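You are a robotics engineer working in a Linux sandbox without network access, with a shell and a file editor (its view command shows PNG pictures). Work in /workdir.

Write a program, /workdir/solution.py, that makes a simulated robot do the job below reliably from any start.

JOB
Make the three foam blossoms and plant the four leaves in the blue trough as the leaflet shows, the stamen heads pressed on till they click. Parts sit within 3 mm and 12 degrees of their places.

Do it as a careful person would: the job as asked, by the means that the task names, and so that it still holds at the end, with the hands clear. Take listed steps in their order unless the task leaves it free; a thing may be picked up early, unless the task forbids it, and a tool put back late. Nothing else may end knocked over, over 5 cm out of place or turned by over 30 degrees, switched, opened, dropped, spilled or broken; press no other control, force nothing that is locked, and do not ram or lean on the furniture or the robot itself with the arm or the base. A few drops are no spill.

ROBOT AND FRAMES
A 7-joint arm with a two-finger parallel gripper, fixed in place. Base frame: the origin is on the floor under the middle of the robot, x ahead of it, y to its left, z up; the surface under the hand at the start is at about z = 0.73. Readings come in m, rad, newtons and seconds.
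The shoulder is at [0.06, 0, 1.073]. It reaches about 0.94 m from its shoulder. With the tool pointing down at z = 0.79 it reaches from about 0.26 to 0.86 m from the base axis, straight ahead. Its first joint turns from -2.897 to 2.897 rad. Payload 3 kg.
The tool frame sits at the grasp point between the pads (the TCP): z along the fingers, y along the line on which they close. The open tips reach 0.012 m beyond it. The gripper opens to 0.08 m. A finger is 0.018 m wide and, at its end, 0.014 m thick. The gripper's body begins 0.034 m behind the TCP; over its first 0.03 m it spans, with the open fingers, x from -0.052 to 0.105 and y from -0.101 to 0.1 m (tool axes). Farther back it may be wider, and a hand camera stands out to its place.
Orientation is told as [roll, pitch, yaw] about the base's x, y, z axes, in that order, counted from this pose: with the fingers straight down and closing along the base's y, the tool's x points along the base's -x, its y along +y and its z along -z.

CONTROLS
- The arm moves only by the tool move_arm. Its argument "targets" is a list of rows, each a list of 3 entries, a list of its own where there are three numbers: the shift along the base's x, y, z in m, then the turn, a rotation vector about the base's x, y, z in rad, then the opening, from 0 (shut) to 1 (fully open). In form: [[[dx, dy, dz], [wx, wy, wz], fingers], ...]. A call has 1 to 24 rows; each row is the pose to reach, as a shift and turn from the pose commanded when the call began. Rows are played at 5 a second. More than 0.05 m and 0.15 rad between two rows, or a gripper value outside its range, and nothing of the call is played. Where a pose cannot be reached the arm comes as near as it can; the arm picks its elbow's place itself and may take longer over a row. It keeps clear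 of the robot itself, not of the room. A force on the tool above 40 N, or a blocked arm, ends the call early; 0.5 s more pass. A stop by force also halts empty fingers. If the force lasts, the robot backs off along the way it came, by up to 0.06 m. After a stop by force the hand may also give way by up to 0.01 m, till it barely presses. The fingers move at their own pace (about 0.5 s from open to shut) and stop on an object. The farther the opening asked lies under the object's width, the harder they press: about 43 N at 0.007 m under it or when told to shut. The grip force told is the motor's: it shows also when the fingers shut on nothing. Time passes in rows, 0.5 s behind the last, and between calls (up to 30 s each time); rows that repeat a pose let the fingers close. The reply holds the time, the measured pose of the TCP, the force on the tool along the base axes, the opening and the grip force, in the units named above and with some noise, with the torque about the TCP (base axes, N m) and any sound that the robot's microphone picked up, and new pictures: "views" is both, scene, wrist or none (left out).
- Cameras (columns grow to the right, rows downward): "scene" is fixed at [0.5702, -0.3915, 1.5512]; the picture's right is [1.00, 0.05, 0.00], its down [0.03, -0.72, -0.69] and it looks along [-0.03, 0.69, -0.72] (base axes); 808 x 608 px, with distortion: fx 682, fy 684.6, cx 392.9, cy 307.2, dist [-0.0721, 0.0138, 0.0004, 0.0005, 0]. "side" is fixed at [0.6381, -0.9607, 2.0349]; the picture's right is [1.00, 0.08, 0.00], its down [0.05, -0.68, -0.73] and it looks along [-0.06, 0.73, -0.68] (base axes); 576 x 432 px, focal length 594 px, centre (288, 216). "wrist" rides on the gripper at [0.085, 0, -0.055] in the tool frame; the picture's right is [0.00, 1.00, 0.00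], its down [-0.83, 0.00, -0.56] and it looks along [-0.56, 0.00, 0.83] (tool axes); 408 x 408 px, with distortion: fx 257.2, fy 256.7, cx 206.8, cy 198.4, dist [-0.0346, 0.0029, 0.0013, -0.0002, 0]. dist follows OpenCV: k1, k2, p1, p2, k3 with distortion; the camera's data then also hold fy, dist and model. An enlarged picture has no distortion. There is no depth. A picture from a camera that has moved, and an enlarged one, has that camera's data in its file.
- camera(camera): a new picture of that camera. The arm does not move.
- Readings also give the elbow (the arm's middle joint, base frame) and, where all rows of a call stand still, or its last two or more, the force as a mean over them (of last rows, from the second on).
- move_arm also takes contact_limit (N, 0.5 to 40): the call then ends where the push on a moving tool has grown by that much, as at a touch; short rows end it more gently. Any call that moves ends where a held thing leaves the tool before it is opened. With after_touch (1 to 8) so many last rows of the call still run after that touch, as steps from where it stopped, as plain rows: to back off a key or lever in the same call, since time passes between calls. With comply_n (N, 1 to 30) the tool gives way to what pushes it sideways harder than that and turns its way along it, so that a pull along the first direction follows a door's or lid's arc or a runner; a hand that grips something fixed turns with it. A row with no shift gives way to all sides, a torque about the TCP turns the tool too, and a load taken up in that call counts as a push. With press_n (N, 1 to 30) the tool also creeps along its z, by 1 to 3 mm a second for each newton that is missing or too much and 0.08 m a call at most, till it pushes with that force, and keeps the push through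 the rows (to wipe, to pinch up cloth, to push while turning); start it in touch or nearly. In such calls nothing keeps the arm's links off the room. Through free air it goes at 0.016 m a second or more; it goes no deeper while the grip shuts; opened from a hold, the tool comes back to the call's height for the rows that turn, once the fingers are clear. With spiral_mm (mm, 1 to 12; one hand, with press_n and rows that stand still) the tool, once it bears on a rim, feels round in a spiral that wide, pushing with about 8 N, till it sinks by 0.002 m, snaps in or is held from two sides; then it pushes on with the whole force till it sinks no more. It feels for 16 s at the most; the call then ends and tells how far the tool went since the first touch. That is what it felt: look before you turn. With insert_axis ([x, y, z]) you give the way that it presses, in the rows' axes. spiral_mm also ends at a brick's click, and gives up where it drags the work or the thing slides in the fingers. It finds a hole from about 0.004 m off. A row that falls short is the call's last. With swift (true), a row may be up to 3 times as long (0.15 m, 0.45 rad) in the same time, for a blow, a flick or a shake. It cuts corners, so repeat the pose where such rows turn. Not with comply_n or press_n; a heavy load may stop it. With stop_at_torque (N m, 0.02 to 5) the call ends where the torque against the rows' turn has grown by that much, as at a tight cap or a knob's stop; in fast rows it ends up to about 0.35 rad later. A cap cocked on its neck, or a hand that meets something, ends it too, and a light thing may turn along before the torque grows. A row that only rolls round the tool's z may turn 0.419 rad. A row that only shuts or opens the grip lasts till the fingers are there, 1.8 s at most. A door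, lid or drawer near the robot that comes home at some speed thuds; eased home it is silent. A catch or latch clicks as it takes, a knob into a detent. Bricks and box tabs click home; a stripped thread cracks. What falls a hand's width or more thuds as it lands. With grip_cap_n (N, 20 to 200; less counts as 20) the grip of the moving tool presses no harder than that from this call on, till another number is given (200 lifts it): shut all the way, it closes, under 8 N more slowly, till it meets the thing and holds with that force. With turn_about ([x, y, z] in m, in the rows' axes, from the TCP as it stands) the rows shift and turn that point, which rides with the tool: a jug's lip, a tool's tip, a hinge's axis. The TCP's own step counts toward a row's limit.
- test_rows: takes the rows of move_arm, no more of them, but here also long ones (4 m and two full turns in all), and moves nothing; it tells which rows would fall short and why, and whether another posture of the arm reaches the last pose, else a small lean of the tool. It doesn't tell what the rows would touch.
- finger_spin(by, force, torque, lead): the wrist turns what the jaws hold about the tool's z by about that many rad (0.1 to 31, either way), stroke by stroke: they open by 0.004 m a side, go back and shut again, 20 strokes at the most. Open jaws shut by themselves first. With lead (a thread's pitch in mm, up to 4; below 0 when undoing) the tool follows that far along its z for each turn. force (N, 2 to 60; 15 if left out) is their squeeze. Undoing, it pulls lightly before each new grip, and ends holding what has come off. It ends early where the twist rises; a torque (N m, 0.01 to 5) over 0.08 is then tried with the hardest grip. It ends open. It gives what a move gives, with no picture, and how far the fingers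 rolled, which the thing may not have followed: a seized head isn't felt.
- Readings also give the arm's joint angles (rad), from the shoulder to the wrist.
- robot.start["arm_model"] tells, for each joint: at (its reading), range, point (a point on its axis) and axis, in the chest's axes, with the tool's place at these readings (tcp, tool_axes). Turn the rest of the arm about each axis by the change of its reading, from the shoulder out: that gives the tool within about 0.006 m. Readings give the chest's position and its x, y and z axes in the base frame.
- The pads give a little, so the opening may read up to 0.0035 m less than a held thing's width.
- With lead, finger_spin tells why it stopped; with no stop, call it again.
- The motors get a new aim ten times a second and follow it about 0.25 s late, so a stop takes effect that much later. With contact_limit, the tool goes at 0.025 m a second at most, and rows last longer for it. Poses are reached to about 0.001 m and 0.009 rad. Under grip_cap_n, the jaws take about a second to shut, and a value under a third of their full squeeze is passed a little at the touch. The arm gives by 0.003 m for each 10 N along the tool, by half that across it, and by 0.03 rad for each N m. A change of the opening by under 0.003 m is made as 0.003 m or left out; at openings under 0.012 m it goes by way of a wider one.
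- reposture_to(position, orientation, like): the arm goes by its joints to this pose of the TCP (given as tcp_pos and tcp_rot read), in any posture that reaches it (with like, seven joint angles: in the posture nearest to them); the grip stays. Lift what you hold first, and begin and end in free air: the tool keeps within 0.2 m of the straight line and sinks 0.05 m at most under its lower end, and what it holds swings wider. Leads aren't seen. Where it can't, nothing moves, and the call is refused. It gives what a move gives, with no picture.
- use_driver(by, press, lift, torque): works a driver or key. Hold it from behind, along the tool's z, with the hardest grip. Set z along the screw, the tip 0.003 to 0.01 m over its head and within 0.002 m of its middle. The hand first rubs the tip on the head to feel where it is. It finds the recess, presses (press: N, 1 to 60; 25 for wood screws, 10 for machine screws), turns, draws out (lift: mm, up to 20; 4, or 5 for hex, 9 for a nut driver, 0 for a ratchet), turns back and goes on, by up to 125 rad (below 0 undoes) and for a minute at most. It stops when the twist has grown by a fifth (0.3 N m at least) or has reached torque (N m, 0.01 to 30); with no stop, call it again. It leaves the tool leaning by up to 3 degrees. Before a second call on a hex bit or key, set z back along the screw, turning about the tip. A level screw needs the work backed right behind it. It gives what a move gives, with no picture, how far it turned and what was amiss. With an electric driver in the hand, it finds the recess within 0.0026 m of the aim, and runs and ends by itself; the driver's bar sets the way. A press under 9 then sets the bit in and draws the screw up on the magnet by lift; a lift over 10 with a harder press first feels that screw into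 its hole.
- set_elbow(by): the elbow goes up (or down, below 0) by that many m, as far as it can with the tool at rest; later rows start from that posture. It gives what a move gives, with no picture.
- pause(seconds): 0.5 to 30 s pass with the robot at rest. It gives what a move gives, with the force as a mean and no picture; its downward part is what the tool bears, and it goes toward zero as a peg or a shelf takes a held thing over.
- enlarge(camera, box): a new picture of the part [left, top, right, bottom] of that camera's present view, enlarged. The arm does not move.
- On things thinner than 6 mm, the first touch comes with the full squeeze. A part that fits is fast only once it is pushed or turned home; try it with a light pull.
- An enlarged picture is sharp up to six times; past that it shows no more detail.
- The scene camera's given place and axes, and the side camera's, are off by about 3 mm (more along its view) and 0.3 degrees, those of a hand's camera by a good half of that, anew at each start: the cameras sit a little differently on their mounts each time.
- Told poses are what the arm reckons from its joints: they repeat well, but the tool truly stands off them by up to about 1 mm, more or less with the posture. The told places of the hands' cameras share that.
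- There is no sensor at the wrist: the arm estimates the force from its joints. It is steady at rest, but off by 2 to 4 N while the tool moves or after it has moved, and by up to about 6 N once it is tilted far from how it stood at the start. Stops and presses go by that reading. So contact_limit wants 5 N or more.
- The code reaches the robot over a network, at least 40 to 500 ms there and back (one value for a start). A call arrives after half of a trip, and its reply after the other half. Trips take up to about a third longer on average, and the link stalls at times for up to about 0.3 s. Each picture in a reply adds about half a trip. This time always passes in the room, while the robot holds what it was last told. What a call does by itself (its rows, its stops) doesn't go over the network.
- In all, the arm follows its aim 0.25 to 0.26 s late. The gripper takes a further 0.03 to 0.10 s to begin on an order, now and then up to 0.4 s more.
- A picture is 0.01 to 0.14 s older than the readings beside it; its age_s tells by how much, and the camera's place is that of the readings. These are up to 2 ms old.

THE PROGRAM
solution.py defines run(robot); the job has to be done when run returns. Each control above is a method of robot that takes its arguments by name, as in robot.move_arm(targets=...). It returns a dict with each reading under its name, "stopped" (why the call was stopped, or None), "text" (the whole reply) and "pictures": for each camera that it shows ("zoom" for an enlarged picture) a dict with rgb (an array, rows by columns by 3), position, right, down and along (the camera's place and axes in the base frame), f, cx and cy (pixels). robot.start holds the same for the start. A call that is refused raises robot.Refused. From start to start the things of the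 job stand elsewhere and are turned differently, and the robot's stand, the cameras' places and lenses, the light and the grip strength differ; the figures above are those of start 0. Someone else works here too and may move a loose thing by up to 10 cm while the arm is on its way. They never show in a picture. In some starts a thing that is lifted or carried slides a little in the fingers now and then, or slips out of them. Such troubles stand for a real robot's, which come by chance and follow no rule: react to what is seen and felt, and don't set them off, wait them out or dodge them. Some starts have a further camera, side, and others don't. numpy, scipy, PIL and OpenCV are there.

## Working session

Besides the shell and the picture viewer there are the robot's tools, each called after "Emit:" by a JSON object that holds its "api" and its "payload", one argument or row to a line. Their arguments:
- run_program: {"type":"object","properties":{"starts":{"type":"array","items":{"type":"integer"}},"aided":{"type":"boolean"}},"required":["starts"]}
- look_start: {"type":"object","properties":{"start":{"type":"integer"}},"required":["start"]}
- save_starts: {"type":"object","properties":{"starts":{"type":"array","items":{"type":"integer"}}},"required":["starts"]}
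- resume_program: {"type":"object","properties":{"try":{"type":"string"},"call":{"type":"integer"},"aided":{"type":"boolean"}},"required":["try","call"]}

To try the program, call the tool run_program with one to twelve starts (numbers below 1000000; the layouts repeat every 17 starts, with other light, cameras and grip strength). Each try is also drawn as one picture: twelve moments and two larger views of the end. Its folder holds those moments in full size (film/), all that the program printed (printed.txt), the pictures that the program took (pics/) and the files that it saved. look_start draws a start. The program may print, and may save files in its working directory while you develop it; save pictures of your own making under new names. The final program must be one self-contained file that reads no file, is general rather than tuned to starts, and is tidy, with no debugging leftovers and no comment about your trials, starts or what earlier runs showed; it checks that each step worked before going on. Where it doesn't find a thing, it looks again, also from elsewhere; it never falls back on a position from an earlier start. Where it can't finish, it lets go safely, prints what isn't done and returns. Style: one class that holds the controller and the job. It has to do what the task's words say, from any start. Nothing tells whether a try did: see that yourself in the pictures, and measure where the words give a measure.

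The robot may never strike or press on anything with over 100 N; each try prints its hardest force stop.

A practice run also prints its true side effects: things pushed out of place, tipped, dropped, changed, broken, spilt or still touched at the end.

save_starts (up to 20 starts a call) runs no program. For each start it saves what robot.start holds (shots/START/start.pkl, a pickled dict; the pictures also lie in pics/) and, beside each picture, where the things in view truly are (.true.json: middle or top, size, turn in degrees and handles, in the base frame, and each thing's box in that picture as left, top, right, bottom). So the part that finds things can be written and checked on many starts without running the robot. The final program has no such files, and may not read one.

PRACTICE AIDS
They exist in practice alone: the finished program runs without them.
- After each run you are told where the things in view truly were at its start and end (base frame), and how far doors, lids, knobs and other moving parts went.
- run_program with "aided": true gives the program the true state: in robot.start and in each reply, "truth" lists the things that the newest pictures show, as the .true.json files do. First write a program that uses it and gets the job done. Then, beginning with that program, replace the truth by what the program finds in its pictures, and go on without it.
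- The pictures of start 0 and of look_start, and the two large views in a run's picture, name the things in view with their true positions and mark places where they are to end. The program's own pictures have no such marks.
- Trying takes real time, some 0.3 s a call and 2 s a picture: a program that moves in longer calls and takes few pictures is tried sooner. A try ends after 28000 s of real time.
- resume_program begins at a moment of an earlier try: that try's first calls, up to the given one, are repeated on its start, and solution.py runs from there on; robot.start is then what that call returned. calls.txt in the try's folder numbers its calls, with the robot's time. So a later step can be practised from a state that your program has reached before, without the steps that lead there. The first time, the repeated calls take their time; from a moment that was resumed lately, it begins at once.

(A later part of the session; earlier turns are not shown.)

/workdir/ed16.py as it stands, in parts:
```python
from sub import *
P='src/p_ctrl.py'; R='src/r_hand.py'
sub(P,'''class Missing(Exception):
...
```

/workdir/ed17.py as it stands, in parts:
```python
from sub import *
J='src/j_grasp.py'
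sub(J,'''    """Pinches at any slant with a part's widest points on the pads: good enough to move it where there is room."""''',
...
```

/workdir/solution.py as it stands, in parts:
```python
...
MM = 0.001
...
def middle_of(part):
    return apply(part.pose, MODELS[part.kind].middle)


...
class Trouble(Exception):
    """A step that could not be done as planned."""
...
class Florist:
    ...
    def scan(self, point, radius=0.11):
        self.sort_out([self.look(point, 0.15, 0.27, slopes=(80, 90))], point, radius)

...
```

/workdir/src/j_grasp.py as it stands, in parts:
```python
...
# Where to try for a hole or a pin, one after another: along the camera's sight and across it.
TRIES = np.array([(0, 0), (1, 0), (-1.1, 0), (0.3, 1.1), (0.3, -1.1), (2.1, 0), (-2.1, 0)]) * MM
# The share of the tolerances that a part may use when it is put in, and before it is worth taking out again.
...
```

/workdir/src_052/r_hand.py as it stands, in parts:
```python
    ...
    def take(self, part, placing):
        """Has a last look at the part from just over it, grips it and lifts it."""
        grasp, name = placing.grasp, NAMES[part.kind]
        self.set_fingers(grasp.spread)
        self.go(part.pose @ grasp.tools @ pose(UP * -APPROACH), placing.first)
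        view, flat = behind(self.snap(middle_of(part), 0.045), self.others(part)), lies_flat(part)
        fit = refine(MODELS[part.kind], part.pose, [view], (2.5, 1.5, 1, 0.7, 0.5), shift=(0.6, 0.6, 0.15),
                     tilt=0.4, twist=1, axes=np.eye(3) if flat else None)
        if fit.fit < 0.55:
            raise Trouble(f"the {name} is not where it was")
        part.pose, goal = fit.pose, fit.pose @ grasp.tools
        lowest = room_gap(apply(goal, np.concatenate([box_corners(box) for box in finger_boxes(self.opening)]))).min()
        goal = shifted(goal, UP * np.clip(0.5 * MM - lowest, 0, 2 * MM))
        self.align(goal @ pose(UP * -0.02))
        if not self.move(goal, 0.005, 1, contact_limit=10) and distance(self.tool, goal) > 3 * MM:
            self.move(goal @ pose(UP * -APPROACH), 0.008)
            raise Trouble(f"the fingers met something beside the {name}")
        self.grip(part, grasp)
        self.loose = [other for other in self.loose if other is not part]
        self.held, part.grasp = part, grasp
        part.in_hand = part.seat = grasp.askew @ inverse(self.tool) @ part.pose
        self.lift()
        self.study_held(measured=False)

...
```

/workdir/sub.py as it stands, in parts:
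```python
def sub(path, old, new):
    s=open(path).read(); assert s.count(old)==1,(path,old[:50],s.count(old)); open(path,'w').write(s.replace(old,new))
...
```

```bash
cd /workdir && cat > ed18.py <<'E'
from sub import *
J='src/j_grasp.py'; R='src/r_hand.py'
sub(J,"TRIES = np.array([(0, 0), (1, 0), (-1.1, 0), (0.3, 1.1), (0.3, -1.1), (2.1, 0), (-2.1, 0)]) * MM",
      "TRIES = np.array([(0, 0), (1, 0), (-1.1, 0), (2.1, 0), (0.3, 1.1), (0.3, -1.1), (3.1, 0), (-2.1, 0)]) * MM")
sub(R,'''        if fit.fit < 0.55:
            raise Trouble(f"the {name} is not where it was")''','''        if fit.fit < 0.55:
            if fit.fit < 0.15:
                self.scan(middle_of(part))
            raise Trouble(f"the {name} is not where it was")''')
E
python3 ed18.py; awk 'length>120{print FILENAME": "FNR}' src/*.py; sh b.sh; python3 -c "import ast;ast.parse(open('solution.py').read())"
```

```text
(no output)
```

Emit:
{"api": "run_program", "payload": {
  "starts": [95,96,97,98,99,100,101,102,103,104]
}}

```text
start 95: the program ran to its end; ended at 1711 s after 1415 calls; force stops 1, the hardest at 40 N; side effects: none; picture: runs/055_start95/film.png
truly, at the start (base frame, m): calyx middle [0.398, 0.467, 0.742], turned 59.0 degrees; large petal layer middle [0.239, 0.639, 0.742], turned 174.0 degrees; medium petal layer middle [0.332, 0.505, 0.743], turned -60.0 degrees; small petal layer middle [0.439, 0.423, 0.744], turned -27.0 degrees; calyx middle [0.58, 0.6, 0.742], turned -135.0 degrees; large petal layer middle [0.281, 0.723, 0.738], turned -147.0 degrees; medium petal layer middle [0.392, 0.619, 0.743], turned -11.0 degrees; small petal layer middle [0.512, 0.394, 0.744], turned 69.0 degrees; calyx middle [0.489, 0.614, 0.742], turned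 -116.0 degrees; large petal layer middle [0.325, 0.803, 0.736], turned 113.0 degrees; medium petal layer middle [0.459, 0.687, 0.743], turned 14.0 degrees; small petal layer middle [0.577, 0.349, 0.744], turned -8.0 degrees; leaf pick middle [0.635, 0.174, 0.736], turned -166.0 degrees; leaf pick middle [0.735, 0.014, 0.745], turned -55.0 degrees; leaf pick middle [0.836, 0.347, 0.751], turned -131.0 degrees; leaf pick middle [0.857, 0.309, 0.751], turned -133.0 degrees
truly, at the end (base frame, m): calyx middle [0.696, 0.391, 0.812], turned 27.0 degrees; large petal layer middle [0.558, 0.524, 0.824], turned 172.0 degrees; medium petal layer middle [0.694, 0.389, 0.832], turned -81.0 degrees; small petal layer middle [0.695, 0.391, 0.84], turned 30.0 degrees; calyx middle [0.558, 0.525, 0.812], turned 171.0 degrees; large petal layer middle [0.626, 0.457, 0.842], turned 170.0 degrees; medium petal layer middle [0.628, 0.457, 0.85], turned -9.0 degrees; small petal layer middle [0.561, 0.525, 0.84], turned 26.0 degrees; calyx middle [0.626, 0.456, 0.83], turned -112.0 degrees; large petal layer middle [0.694, 0.392, 0.824], turned 99.0 degrees; medium petal layer middle [0.561, 0.524, 0.832], turned -6.0 degrees; small petal layer middle [0.628, 0.458, 0.858], turned 26.0 degrees; leaf pick middle [0.682, 0.307, 0.779], turned -81.0 degrees; leaf pick middle [0.476, 0.512, 0.779], turned 173.0 degrees; leaf pick middle [0.536, 0.44, 0.779], turned -150.0 degrees; leaf pick middle [0.609, 0.367, 0.779], turned -120.0 degrees
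planted 19

start 96: the program ran to its end; ended at 1775 s after 1370 calls; force stops 0; side effects: none; picture: runs/055_start96/film.png
truly, at the start (base frame, m): calyx middle [0.284, 0.415, 0.742], turned -112.0 degrees; large petal layer middle [0.147, 0.574, 0.742], turned -67.0 degrees; medium petal layer middle [0.23, 0.454, 0.743], turned 56.0 degrees; small petal layer middle [0.352, 0.335, 0.744], turned -24.0 degrees; calyx middle [0.496, 0.552, 0.742], turned -82.0 degrees; large petal layer middle [0.257, 0.612, 0.742], turned -20.0 degrees; medium petal layer middle [0.34, 0.551, 0.743], turned 139.0 degrees; small petal layer middle [0.432, 0.289, 0.744], turned -2.0 degrees; calyx middle [0.561, 0.495, 0.742], turned 39.0 degrees; large petal layer middle [0.279, 0.73, 0.737], turned 133.0 degrees; medium petal layer middle [0.382, 0.686, 0.743], turned -63.0 degrees; small petal layer middle [0.495, 0.226, 0.744], turned 23.0 degrees; leaf pick middle [0.659, 0.054, 0.751], turned 71.0 degrees; leaf pick middle [0.663, -0.061, 0.745], turned -99.0 degrees; leaf pick middle [0.904, 0.24, 0.751], turned 92.0 degrees; leaf pick middle [0.828, 0.316, 0.745], turned 180.0 degrees
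truly, at the end (base frame, m): calyx middle [0.622, 0.318, 0.812], turned -116.0 degrees; large petal layer middle [0.556, 0.386, 0.842], turned -118.0 degrees; medium petal layer middle [0.557, 0.387, 0.85], turned -9.0 degrees; small petal layer middle [0.624, 0.318, 0.84], turned -45.0 degrees; calyx middle [0.555, 0.385, 0.83], turned -115.0 degrees; large petal layer middle [0.624, 0.319, 0.824], turned -44.0 degrees; medium petal layer middle [0.487, 0.454, 0.832], turned 136.0 degrees; small petal layer middle [0.489, 0.455, 0.84], turned 28.0 degrees; calyx middle [0.491, 0.452, 0.812], turned -46.0 degrees; large petal layer middle [0.488, 0.455, 0.824], turned 101.0 degrees; medium petal layer middle [0.624, 0.318, 0.832], turned -80.0 degrees; small petal layer middle [0.557, 0.387, 0.858], turned 28.0 degrees; leaf pick middle [0.611, 0.236, 0.779], turned -81.0 degrees; leaf pick middle [0.465, 0.369, 0.779], turned -150.0 degrees; leaf pick middle [0.406, 0.442, 0.779], turned 172.0 degrees; leaf pick middle [0.538, 0.296, 0.779], turned -120.0 degrees
planted 19

start 97: the program ran to its end; ended at 1429 s after 1149 calls; force stops 0; side effects: none; picture: runs/055_start97/film.png
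truly, at the start (base frame, m): calyx middle [0.135, 0.528, 0.742], turned -45.0 degrees; large petal layer middle [0.009, 0.779, 0.736], turned -48.0 degrees; medium petal layer middle [0.036, 0.566, 0.743], turned 22.0 degrees; small petal layer middle [0.181, 0.567, 0.744], turned 112.0 degrees; calyx middle [0.391, 0.613, 0.742], turned -54.0 degrees; large petal layer middle [0.081, 0.718, 0.742], turned -20.0 degrees; medium petal layer middle [0.085, 0.471, 0.739], turned 90.0 degrees; small petal layer middle [0.238, 0.451, 0.744], turned 32.0 degrees; calyx middle [0.429, 0.573, 0.742], turned -148.0 degrees; large petal layer middle [-0.016, 0.66, 0.742], turned 3.0 degrees; medium petal layer middle [0.117, 0.613, 0.743], turned -137.0 degrees; small petal layer middle [0.335, 0.34, 0.744], turned 178.0 degrees; leaf pick middle [0.655, 0.333, 0.751], turned 123.0 degrees; leaf pick middle [0.414, 0.244, 0.743], turned 159.0 degrees; leaf pick middle [0.545, 0.381, 0.746], turned -91.0 degrees; leaf pick middle [0.634, 0.155, 0.745], turned -120.0 degrees
truly, at the end (base frame, m): calyx middle [0.446, 0.424, 0.812], turned -115.0 degrees; large petal layer middle [0.379, 0.491, 0.842], turned -114.0 degrees; medium petal layer middle [0.447, 0.426, 0.832], turned -9.0 degrees; small petal layer middle [0.312, 0.561, 0.84], turned 95.0 degrees; calyx middle [0.311, 0.558, 0.812], turned -116.0 degrees; large petal layer middle [0.448, 0.425, 0.824], turned -45.0 degrees; medium petal layer middle [0.38, 0.493, 0.85], turned -7.0 degrees; small petal layer middle [0.38, 0.493, 0.858], turned 30.0 degrees; calyx middle [0.378, 0.491, 0.83], turned -118.0 degrees; large petal layer middle [0.313, 0.559, 0.824], turned -43.0 degrees; medium petal layer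 middle [0.311, 0.559, 0.832], turned -150.0 degrees; small petal layer middle [0.445, 0.426, 0.84], turned 174.0 degrees; leaf pick middle [0.288, 0.475, 0.779], turned -150.0 degrees; leaf pick middle [0.362, 0.401, 0.779], turned -120.0 degrees; leaf pick middle [0.435, 0.342, 0.779], turned -80.0 degrees; leaf pick middle [0.229, 0.548, 0.779], turned 171.0 degrees
planted 19

start 98: the program ran to its end; ended at 2241 s after 1658 calls; force stops 0; side effects: none; picture: runs/055_start98/film.png
truly, at the start (base frame, m): calyx middle [0.37, 0.434, 0.742], turned 55.0 degrees; large petal layer middle [0.351, 0.529, 0.742], turned -62.0 degrees; medium petal layer middle [0.388, 0.303, 0.738], turned -149.0 degrees; small petal layer middle [0.434, 0.372, 0.744], turned 3.0 degrees; calyx middle [0.542, 0.595, 0.742], turned -113.0 degrees; large petal layer middle [0.319, 0.64, 0.742], turned 105.0 degrees; medium petal layer middle [0.242, 0.447, 0.738], turned -142.0 degrees; small petal layer middle [0.514, 0.313, 0.744], turned 13.0 degrees; calyx middle [0.672, 0.436, 0.742], turned 73.0 degrees; large petal layer middle [0.351, 0.764, 0.736], turned 161.0 degrees; medium petal layer middle [0.464, 0.694, 0.743], turned 139.0 degrees; small petal layer middle [0.574, 0.232, 0.744], turned -88.0 degrees; leaf pick middle [0.875, 0.203, 0.751], turned -169.0 degrees; leaf pick middle [0.703, 0.181, 0.743], turned -18.0 degrees; leaf pick middle [0.633, 0.025, 0.745], turned -67.0 degrees; leaf pick middle [0.732, 0.055, 0.751], turned 159.0 degrees
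truly, at the end (base frame, m): calyx middle [0.692, 0.32, 0.812], turned 26.0 degrees; large petal layer middle [0.557, 0.454, 0.824], turned -114.0 degrees; medium petal layer middle [0.556, 0.454, 0.832], turned -151.0 degrees; small petal layer middle [0.558, 0.455, 0.84], turned -44.0 degrees; calyx middle [0.623, 0.386, 0.83], turned -118.0 degrees; large petal layer middle [0.625, 0.389, 0.842], turned 29.0 degrees; medium petal layer middle [0.689, 0.321, 0.832], turned 133.0 degrees; small petal layer middle [0.624, 0.388, 0.858], turned 29.0 degrees; calyx middle [0.557, 0.456, 0.812], turned 99.0 degrees; large petal layer middle [0.689, 0.32, 0.824], turned 172.0 degrees; medium petal layer middle [0.623, 0.388, 0.85], turned 136.0 degrees; small petal layer middle [0.69, 0.32, 0.84], turned -124.0 degrees; leaf pick middle [0.533, 0.371, 0.779], turned -151.0 degrees; leaf pick middle [0.678, 0.237, 0.779], turned -84.0 degrees; leaf pick middle [0.474, 0.444, 0.779], turned 172.0 degrees; leaf pick middle [0.605, 0.297, 0.779], turned -120.0 degrees
planted 19

start 99: the program ran to its end; ended at 1857 s after 1366 calls; force stops 0; side effects: none; picture: runs/055_start99/film.png
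truly, at the start (base frame, m): calyx middle [0.395, 0.458, 0.742], turned 144.0 degrees; large petal layer middle [0.255, 0.557, 0.742], turned -66.0 degrees; medium petal layer middle [0.314, 0.383, 0.739], turned 44.0 degrees; small petal layer middle [0.403, 0.388, 0.744], turned -27.0 degrees; calyx middle [0.419, 0.541, 0.742], turned -86.0 degrees; large petal layer middle [0.293, 0.647, 0.742], turned -20.0 degrees; medium petal layer middle [0.439, 0.669, 0.743], turned 80.0 degrees; small petal layer middle [0.494, 0.329, 0.744], turned 34.0 degrees; calyx middle [0.652, 0.486, 0.742], turned 152.0 degrees; large petal layer middle [0.343, 0.728, 0.742], turned 89.0 degrees; medium petal layer middle [0.226, 0.459, 0.738], turned -107.0 degrees; small petal layer middle [0.531, 0.261, 0.744], turned 23.0 degrees; leaf pick middle [0.563, 0.093, 0.745], turned -145.0 degrees; leaf pick middle [0.689, 0.201, 0.758], turned -45.0 degrees; leaf pick middle [0.864, 0.245, 0.751], turned -123.0 degrees; leaf pick middle [0.845, 0.317, 0.741], turned 120.0 degrees
truly, at the end (base frame, m): calyx middle [0.659, 0.356, 0.812], turned 95.0 degrees; large petal layer middle [0.524, 0.487, 0.824], turned -116.0 degrees; medium petal layer middle [0.592, 0.422, 0.85], turned -8.0 degrees; small petal layer middle [0.525, 0.488, 0.84], turned -45.0 degrees; calyx middle [0.591, 0.421, 0.83], turned -117.0 degrees; large petal layer middle [0.66, 0.354, 0.824], turned -43.0 degrees; medium petal layer middle [0.525, 0.49, 0.832], turned 64.0 degrees; small petal layer middle [0.592, 0.423, 0.858], turned 31.0 degrees; calyx middle [0.524, 0.49, 0.812], turned 96.0 degrees; large petal layer middle [0.593, 0.422, 0.842], turned 27.0 degrees; medium petal layer middle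 [0.658, 0.354, 0.832], turned -152.0 degrees; small petal layer middle [0.66, 0.355, 0.84], turned 28.0 degrees; leaf pick middle [0.441, 0.478, 0.779], turned 170.0 degrees; leaf pick middle [0.501, 0.403, 0.779], turned -150.0 degrees; leaf pick middle [0.575, 0.33, 0.779], turned -117.0 degrees; leaf pick middle [0.647, 0.271, 0.779], turned -80.0 degrees
planted 19

start 100: the program ran to its end; ended at 1933 s after 1566 calls; force stops 0; side effects: none; picture: runs/055_start100/film.png
truly, at the start (base frame, m): calyx middle [0.018, 0.606, 0.742], turned 171.0 degrees; large petal layer middle [-0.185, 0.478, 0.742], turned -163.0 degrees; medium petal layer middle [-0.162, 0.387, 0.738], turned 57.0 degrees; small petal layer middle [0.101, 0.488, 0.744], turned 59.0 degrees; calyx middle [0.008, 0.552, 0.742], turned 25.0 degrees; large petal layer middle [-0.209, 0.605, 0.739], turned -167.0 degrees; medium petal layer middle [0.047, 0.383, 0.737], turned -39.0 degrees; small petal layer middle [0.192, 0.489, 0.744], turned 47.0 degrees; calyx middle [0.126, 0.688, 0.742], turned -11.0 degrees; large petal layer middle [-0.189, 0.693, 0.742], turned 70.0 degrees; medium petal layer middle [-0.084, 0.714, 0.743], turned -106.0 degrees; small petal layer middle [0.27, 0.505, 0.744], turned 6.0 degrees; leaf pick middle [0.577, 0.434, 0.751], turned 71.0 degrees; leaf pick middle [0.502, 0.401, 0.746], turned 29.0 degrees; leaf pick middle [0.417, 0.658, 0.745], turned 40.0 degrees; leaf pick middle [0.574, 0.655, 0.751], turned 20.0 degrees
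truly, at the end (base frame, m): calyx middle [0.22, 0.615, 0.83], turned 147.0 degrees; large petal layer middle [0.22, 0.616, 0.842], turned 143.0 degrees; medium petal layer middle [0.222, 0.614, 0.85], turned -37.0 degrees; small petal layer middle [0.126, 0.616, 0.84], turned 70.0 degrees; calyx middle [0.316, 0.613, 0.812], turned -72.0 degrees; large petal layer middle [0.315, 0.616, 0.824], turned 145.0 degrees; medium petal layer middle [0.127, 0.614, 0.832], turned -36.0 degrees; small petal layer middle [0.316, 0.613, 0.84], turned -68.0 degrees; calyx middle [0.127, 0.613, 0.812], turned -72.0 degrees; large petal layer middle [0.126, 0.616, 0.824], turned 70.0 degrees; medium petal layer middle [0.316, 0.613, 0.832], turned -109.0 degrees; small petal layer middle [0.221, 0.616, 0.858], turned 72.0 degrees; leaf pick middle [0.075, 0.549, 0.779], turned -147.0 degrees; leaf pick middle [0.273, 0.538, 0.779], turned -75.0 degrees; leaf pick middle [0.367, 0.548, 0.779], turned -35.0 degrees; leaf pick middle [0.169, 0.538, 0.779], turned -106.0 degrees
planted 19

start 101: the program ran to its end; ended at 1831 s after 1373 calls; force stops 0; side effects: none; picture: runs/055_start101/film.png
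truly, at the start (base frame, m): calyx middle [0.349, 0.468, 0.742], turned 81.0 degrees; large petal layer middle [0.2, 0.485, 0.742], turned 137.0 degrees; medium petal layer middle [0.326, 0.686, 0.743], turned -30.0 degrees; small petal layer middle [0.334, 0.355, 0.744], turned -162.0 degrees; calyx middle [0.401, 0.53, 0.742], turned 1.0 degrees; large petal layer middle [0.137, 0.53, 0.742], turned 140.0 degrees; medium petal layer middle [0.138, 0.417, 0.739], turned 89.0 degrees; small petal layer middle [0.416, 0.261, 0.744], turned 88.0 degrees; calyx middle [0.636, 0.335, 0.742], turned 102.0 degrees; large petal layer middle [0.171, 0.652, 0.736], turned 23.0 degrees; medium petal layer middle [0.405, 0.644, 0.738], turned -154.0 degrees; small petal layer middle [0.482, 0.217, 0.744], turned -94.0 degrees; leaf pick middle [0.544, 0.092, 0.743], turned 152.0 degrees; leaf pick middle [0.644, -0.044, 0.745], turned 163.0 degrees; leaf pick middle [0.676, 0.224, 0.743], turned 144.0 degrees; leaf pick middle [0.789, 0.198, 0.751], turned -11.0 degrees
truly, at the end (base frame, m): calyx middle [0.522, 0.352, 0.83], turned 28.0 degrees; large petal layer middle [0.453, 0.42, 0.824], turned 100.0 degrees; medium petal layer middle [0.52, 0.35, 0.85], turned -150.0 degrees; small petal layer middle [0.587, 0.285, 0.84], turned 98.0 degrees; calyx middle [0.59, 0.282, 0.812], turned -46.0 degrees; large petal layer middle [0.521, 0.352, 0.842], turned 99.0 degrees; medium petal layer middle [0.589, 0.284, 0.832], turned -9.0 degrees; small petal layer middle [0.453, 0.419, 0.84], turned 101.0 degrees; calyx middle [0.452, 0.418, 0.812], turned 172.0 degrees; large petal layer middle [0.589, 0.283, 0.824], turned -44.0 degrees; medium petal layer middle [0.453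, 0.417, 0.832], turned -153.0 degrees; small petal layer middle [0.52, 0.35, 0.858], turned -117.0 degrees; leaf pick middle [0.503, 0.26, 0.779], turned -120.0 degrees; leaf pick middle [0.371, 0.406, 0.779], turned 173.0 degrees; leaf pick middle [0.576, 0.201, 0.779], turned -81.0 degrees; leaf pick middle [0.43, 0.333, 0.779], turned -150.0 degrees
planted 19

start 102: the program ran to its end; ended at 1628 s after 1337 calls; force stops 0; side effects: none; picture: runs/055_start102/film.png
truly, at the start (base frame, m): calyx middle [0.358, 0.471, 0.742], turned -120.0 degrees; large petal layer middle [0.419, 0.75, 0.742], turned -120.0 degrees; medium petal layer middle [0.287, 0.539, 0.743], turned 120.0 degrees; small petal layer middle [0.478, 0.445, 0.744], turned -141.0 degrees; calyx middle [0.43, 0.472, 0.742], turned 124.0 degrees; large petal layer middle [0.295, 0.694, 0.742], turned 26.0 degrees; medium petal layer middle [0.392, 0.619, 0.743], turned -11.0 degrees; small petal layer middle [0.52, 0.397, 0.744], turned 140.0 degrees; calyx middle [0.583, 0.597, 0.742], turned 15.0 degrees; large petal layer middle [0.332, 0.806, 0.736], turned -136.0 degrees; medium petal layer middle [0.459, 0.667, 0.743], turned -138.0 degrees; small petal layer middle [0.585, 0.33, 0.744], turned 55.0 degrees; leaf pick middle [0.596, 0.127, 0.744], turned -65.0 degrees; leaf pick middle [0.783, 0.033, 0.745], turned 45.0 degrees; leaf pick middle [0.636, 0.105, 0.749], turned -119.0 degrees; leaf pick middle [0.838, 0.341, 0.751], turned 64.0 degrees
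truly, at the end (base frame, m): calyx middle [0.693, 0.388, 0.812], turned -114.0 degrees; large petal layer middle [0.558, 0.524, 0.824], turned 171.0 degrees; medium petal layer middle [0.287, 0.539, 0.743], turned 120.0 degrees; small petal layer middle [0.478, 0.445, 0.744], turned -141.0 degrees; calyx middle [0.627, 0.459, 0.83], turned 99.0 degrees; large petal layer middle [0.628, 0.456, 0.842], turned -43.0 degrees; medium petal layer middle [0.392, 0.619, 0.743], turned -11.0 degrees; small petal layer middle [0.52, 0.397, 0.744], turned 140.0 degrees; calyx middle [0.561, 0.522, 0.812], turned -44.0 degrees; large petal layer middle [0.345, 0.87, 0.736], turned -134.0 degrees; medium petal layer middle [0.459, 0.667, 0.743], turned -138.0 degrees; small petal layer middle [0.585, 0.33, 0.744], turned 55.0 degrees; leaf pick middle [0.536, 0.439, 0.779], turned -150.0 degrees; leaf pick middle [0.476, 0.512, 0.779], turned 172.0 degrees; leaf pick middle [0.609, 0.366, 0.779], turned -120.0 degrees; leaf pick middle [0.682, 0.306, 0.779], turned -80.0 degrees
GAVE UP the large petal layer of blossom 3 could not be put in place
planted 9

start 103: the program ran to its end; ended at 1981 s after 1349 calls; force stops 0; side effects: none; picture: runs/055_start103/film.png
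truly, at the start (base frame, m): calyx middle [0.326, 0.41, 0.742], turned 12.0 degrees; large petal layer middle [0.19, 0.544, 0.742], turned -45.0 degrees; medium petal layer middle [0.24, 0.477, 0.743], turned -63.0 degrees; small petal layer middle [0.367, 0.335, 0.744], turned 9.0 degrees; calyx middle [0.424, 0.537, 0.742], turned -71.0 degrees; large petal layer middle [0.174, 0.669, 0.736], turned 41.0 degrees; medium petal layer middle [0.321, 0.549, 0.743], turned -11.0 degrees; small petal layer middle [0.432, 0.289, 0.744], turned -2.0 degrees; calyx middle [0.649, 0.378, 0.742], turned -117.0 degrees; large petal layer middle [0.263, 0.754, 0.736], turned 100.0 degrees; medium petal layer middle [0.418, 0.654, 0.743], turned -35.0 degrees; small petal layer middle [0.512, 0.24, 0.744], turned -44.0 degrees; leaf pick middle [0.697, 0.246, 0.744], turned -74.0 degrees; leaf pick middle [0.741, -0.04, 0.745], turned 78.0 degrees; leaf pick middle [0.614, 0.02, 0.748], turned 43.0 degrees; leaf pick middle [0.861, 0.256, 0.751], turned 141.0 degrees
truly, at the end (base frame, m): calyx middle [0.625, 0.317, 0.812], turned -45.0 degrees; large petal layer middle [0.488, 0.452, 0.824], turned -116.0 degrees; medium petal layer middle [0.623, 0.318, 0.832], turned -81.0 degrees; small petal layer middle [0.49, 0.452, 0.84], turned -39.0 degrees; calyx middle [0.555, 0.384, 0.83], turned -116.0 degrees; large petal layer middle [0.624, 0.319, 0.824], turned -44.0 degrees; medium petal layer middle [0.49, 0.453, 0.832], turned -8.0 degrees; small petal layer middle [0.624, 0.319, 0.84], turned -44.0 degrees; calyx middle [0.49, 0.452, 0.812], turned -45.0 degrees; large petal layer middle [0.557, 0.387, 0.842], turned 28.0 degrees; medium petal layer middle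 [0.556, 0.385, 0.85], turned -81.0 degrees; small petal layer middle [0.556, 0.385, 0.858], turned -44.0 degrees; leaf pick middle [0.612, 0.236, 0.779], turned -80.0 degrees; leaf pick middle [0.406, 0.442, 0.779], turned 169.0 degrees; leaf pick middle [0.539, 0.295, 0.779], turned -120.0 degrees; leaf pick middle [0.465, 0.369, 0.779], turned -150.0 degrees
planted 19

start 104: the program ran to its end; ended at 2329 s after 1440 calls; force stops 0; side effects: none; picture: runs/055_start104/film.png
truly, at the start (base frame, m): calyx middle [0.141, 0.491, 0.742], turned -98.0 degrees; large petal layer middle [-0.016, 0.648, 0.742], turned -25.0 degrees; medium petal layer middle [0.02, 0.553, 0.743], turned 109.0 degrees; small petal layer middle [0.191, 0.459, 0.744], turned -27.0 degrees; calyx middle [0.425, 0.583, 0.742], turned 131.0 degrees; large petal layer middle [0.039, 0.77, 0.738], turned -48.0 degrees; medium petal layer middle [0.222, 0.721, 0.743], turned 74.0 degrees; small petal layer middle [0.255, 0.395, 0.744], turned -2.0 degrees; calyx middle [0.361, 0.595, 0.742], turned 29.0 degrees; large petal layer middle [0.102, 0.836, 0.737], turned -132.0 degrees; medium petal layer middle [0.249, 0.803, 0.737], turned 50.0 degrees; small petal layer middle [0.317, 0.36, 0.744], turned 47.0 degrees; leaf pick middle [0.514, 0.292, 0.751], turned 64.0 degrees; leaf pick middle [0.712, 0.247, 0.746], turned -9.0 degrees; leaf pick middle [0.654, 0.338, 0.751], turned 5.0 degrees; leaf pick middle [0.622, 0.41, 0.749], turned -132.0 degrees
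truly, at the end (base frame, m): calyx middle [0.445, 0.426, 0.812], turned 172.0 degrees; large petal layer middle [0.312, 0.558, 0.824], turned -45.0 degrees; medium petal layer middle [0.379, 0.494, 0.85], turned 66.0 degrees; small petal layer middle [0.312, 0.559, 0.84], turned -45.0 degrees; calyx middle [0.378, 0.494, 0.83], turned 97.0 degrees; large petal layer middle [0.378, 0.491, 0.842], turned -116.0 degrees; medium petal layer middle [0.312, 0.561, 0.832], turned 61.0 degrees; small petal layer middle [0.447, 0.424, 0.84], turned -43.0 degrees; calyx middle [0.313, 0.56, 0.812], turned 26.0 degrees; large petal layer middle [0.445, 0.424, 0.824], turned -116.0 degrees; medium petal layer middle [0.445, 0.426, 0.832], turned 134.0 degrees; small petal layer middle [0.38, 0.493, 0.858], turned 28.0 degrees; leaf pick middle [0.228, 0.549, 0.779], turned 169.0 degrees; leaf pick middle [0.288, 0.475, 0.779], turned -152.0 degrees; leaf pick middle [0.434, 0.342, 0.779], turned -82.0 degrees; leaf pick middle [0.362, 0.401, 0.779], turned -118.0 degrees
planted 19
```

```bash
cd /workdir && sh ev.sh 055_start102 2>&1 | tail -60; ls runs/055_start102 | head -30
```

```text
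055_start102 V le4#100:Rr,Ss,Ssms,(bad 0.6 a5.9/170)Hh= le3#287:Rr,Ss,Hh= le2#405:Ssmsmsms,Hh= le1#528:Ssmsmsmsmsms,(bad 0.6 a5.2/115)Hh=.... + ca2#757:Hh(bad 0.2 a0.5/9),(bad 0.6 a0.5/9)Hh= +... + la2#947:Hhmh(bad 6.9 a5.9/1),Rr.,Hh= la3#1084:R[is not where it ],[no way to take],[no way to take],[no way to take],[no way to take],[no way to take],[no way to take],[no way to take],[no way to take],[no way to take],[no way to take],[no way to take],[no way to take],[no way to take],[no way to take],[no way to take],[no way to take],[no way to take],[no way to take],[no way to take],[no way to take],[no way to take] GAVE UP the la END 9 #1337 t1
calls.txt
d001.jpg
d001.pkl
d002.jpg
d002.pkl
d003.jpg
d003.pkl
d004.jpg
d004.pkl
d005.jpg
d005.pkl
d006.jpg
d006.pkl
d007.jpg
d007.pkl
d008.jpg
d008.pkl
d009.jpg
d009.pkl
d010.jpg
d010.pkl
d011.jpg
d011.pkl
d012.jpg
d012.pkl
d013.jpg
d013.pkl
d014.jpg
d014.pkl
d015.jpg
```

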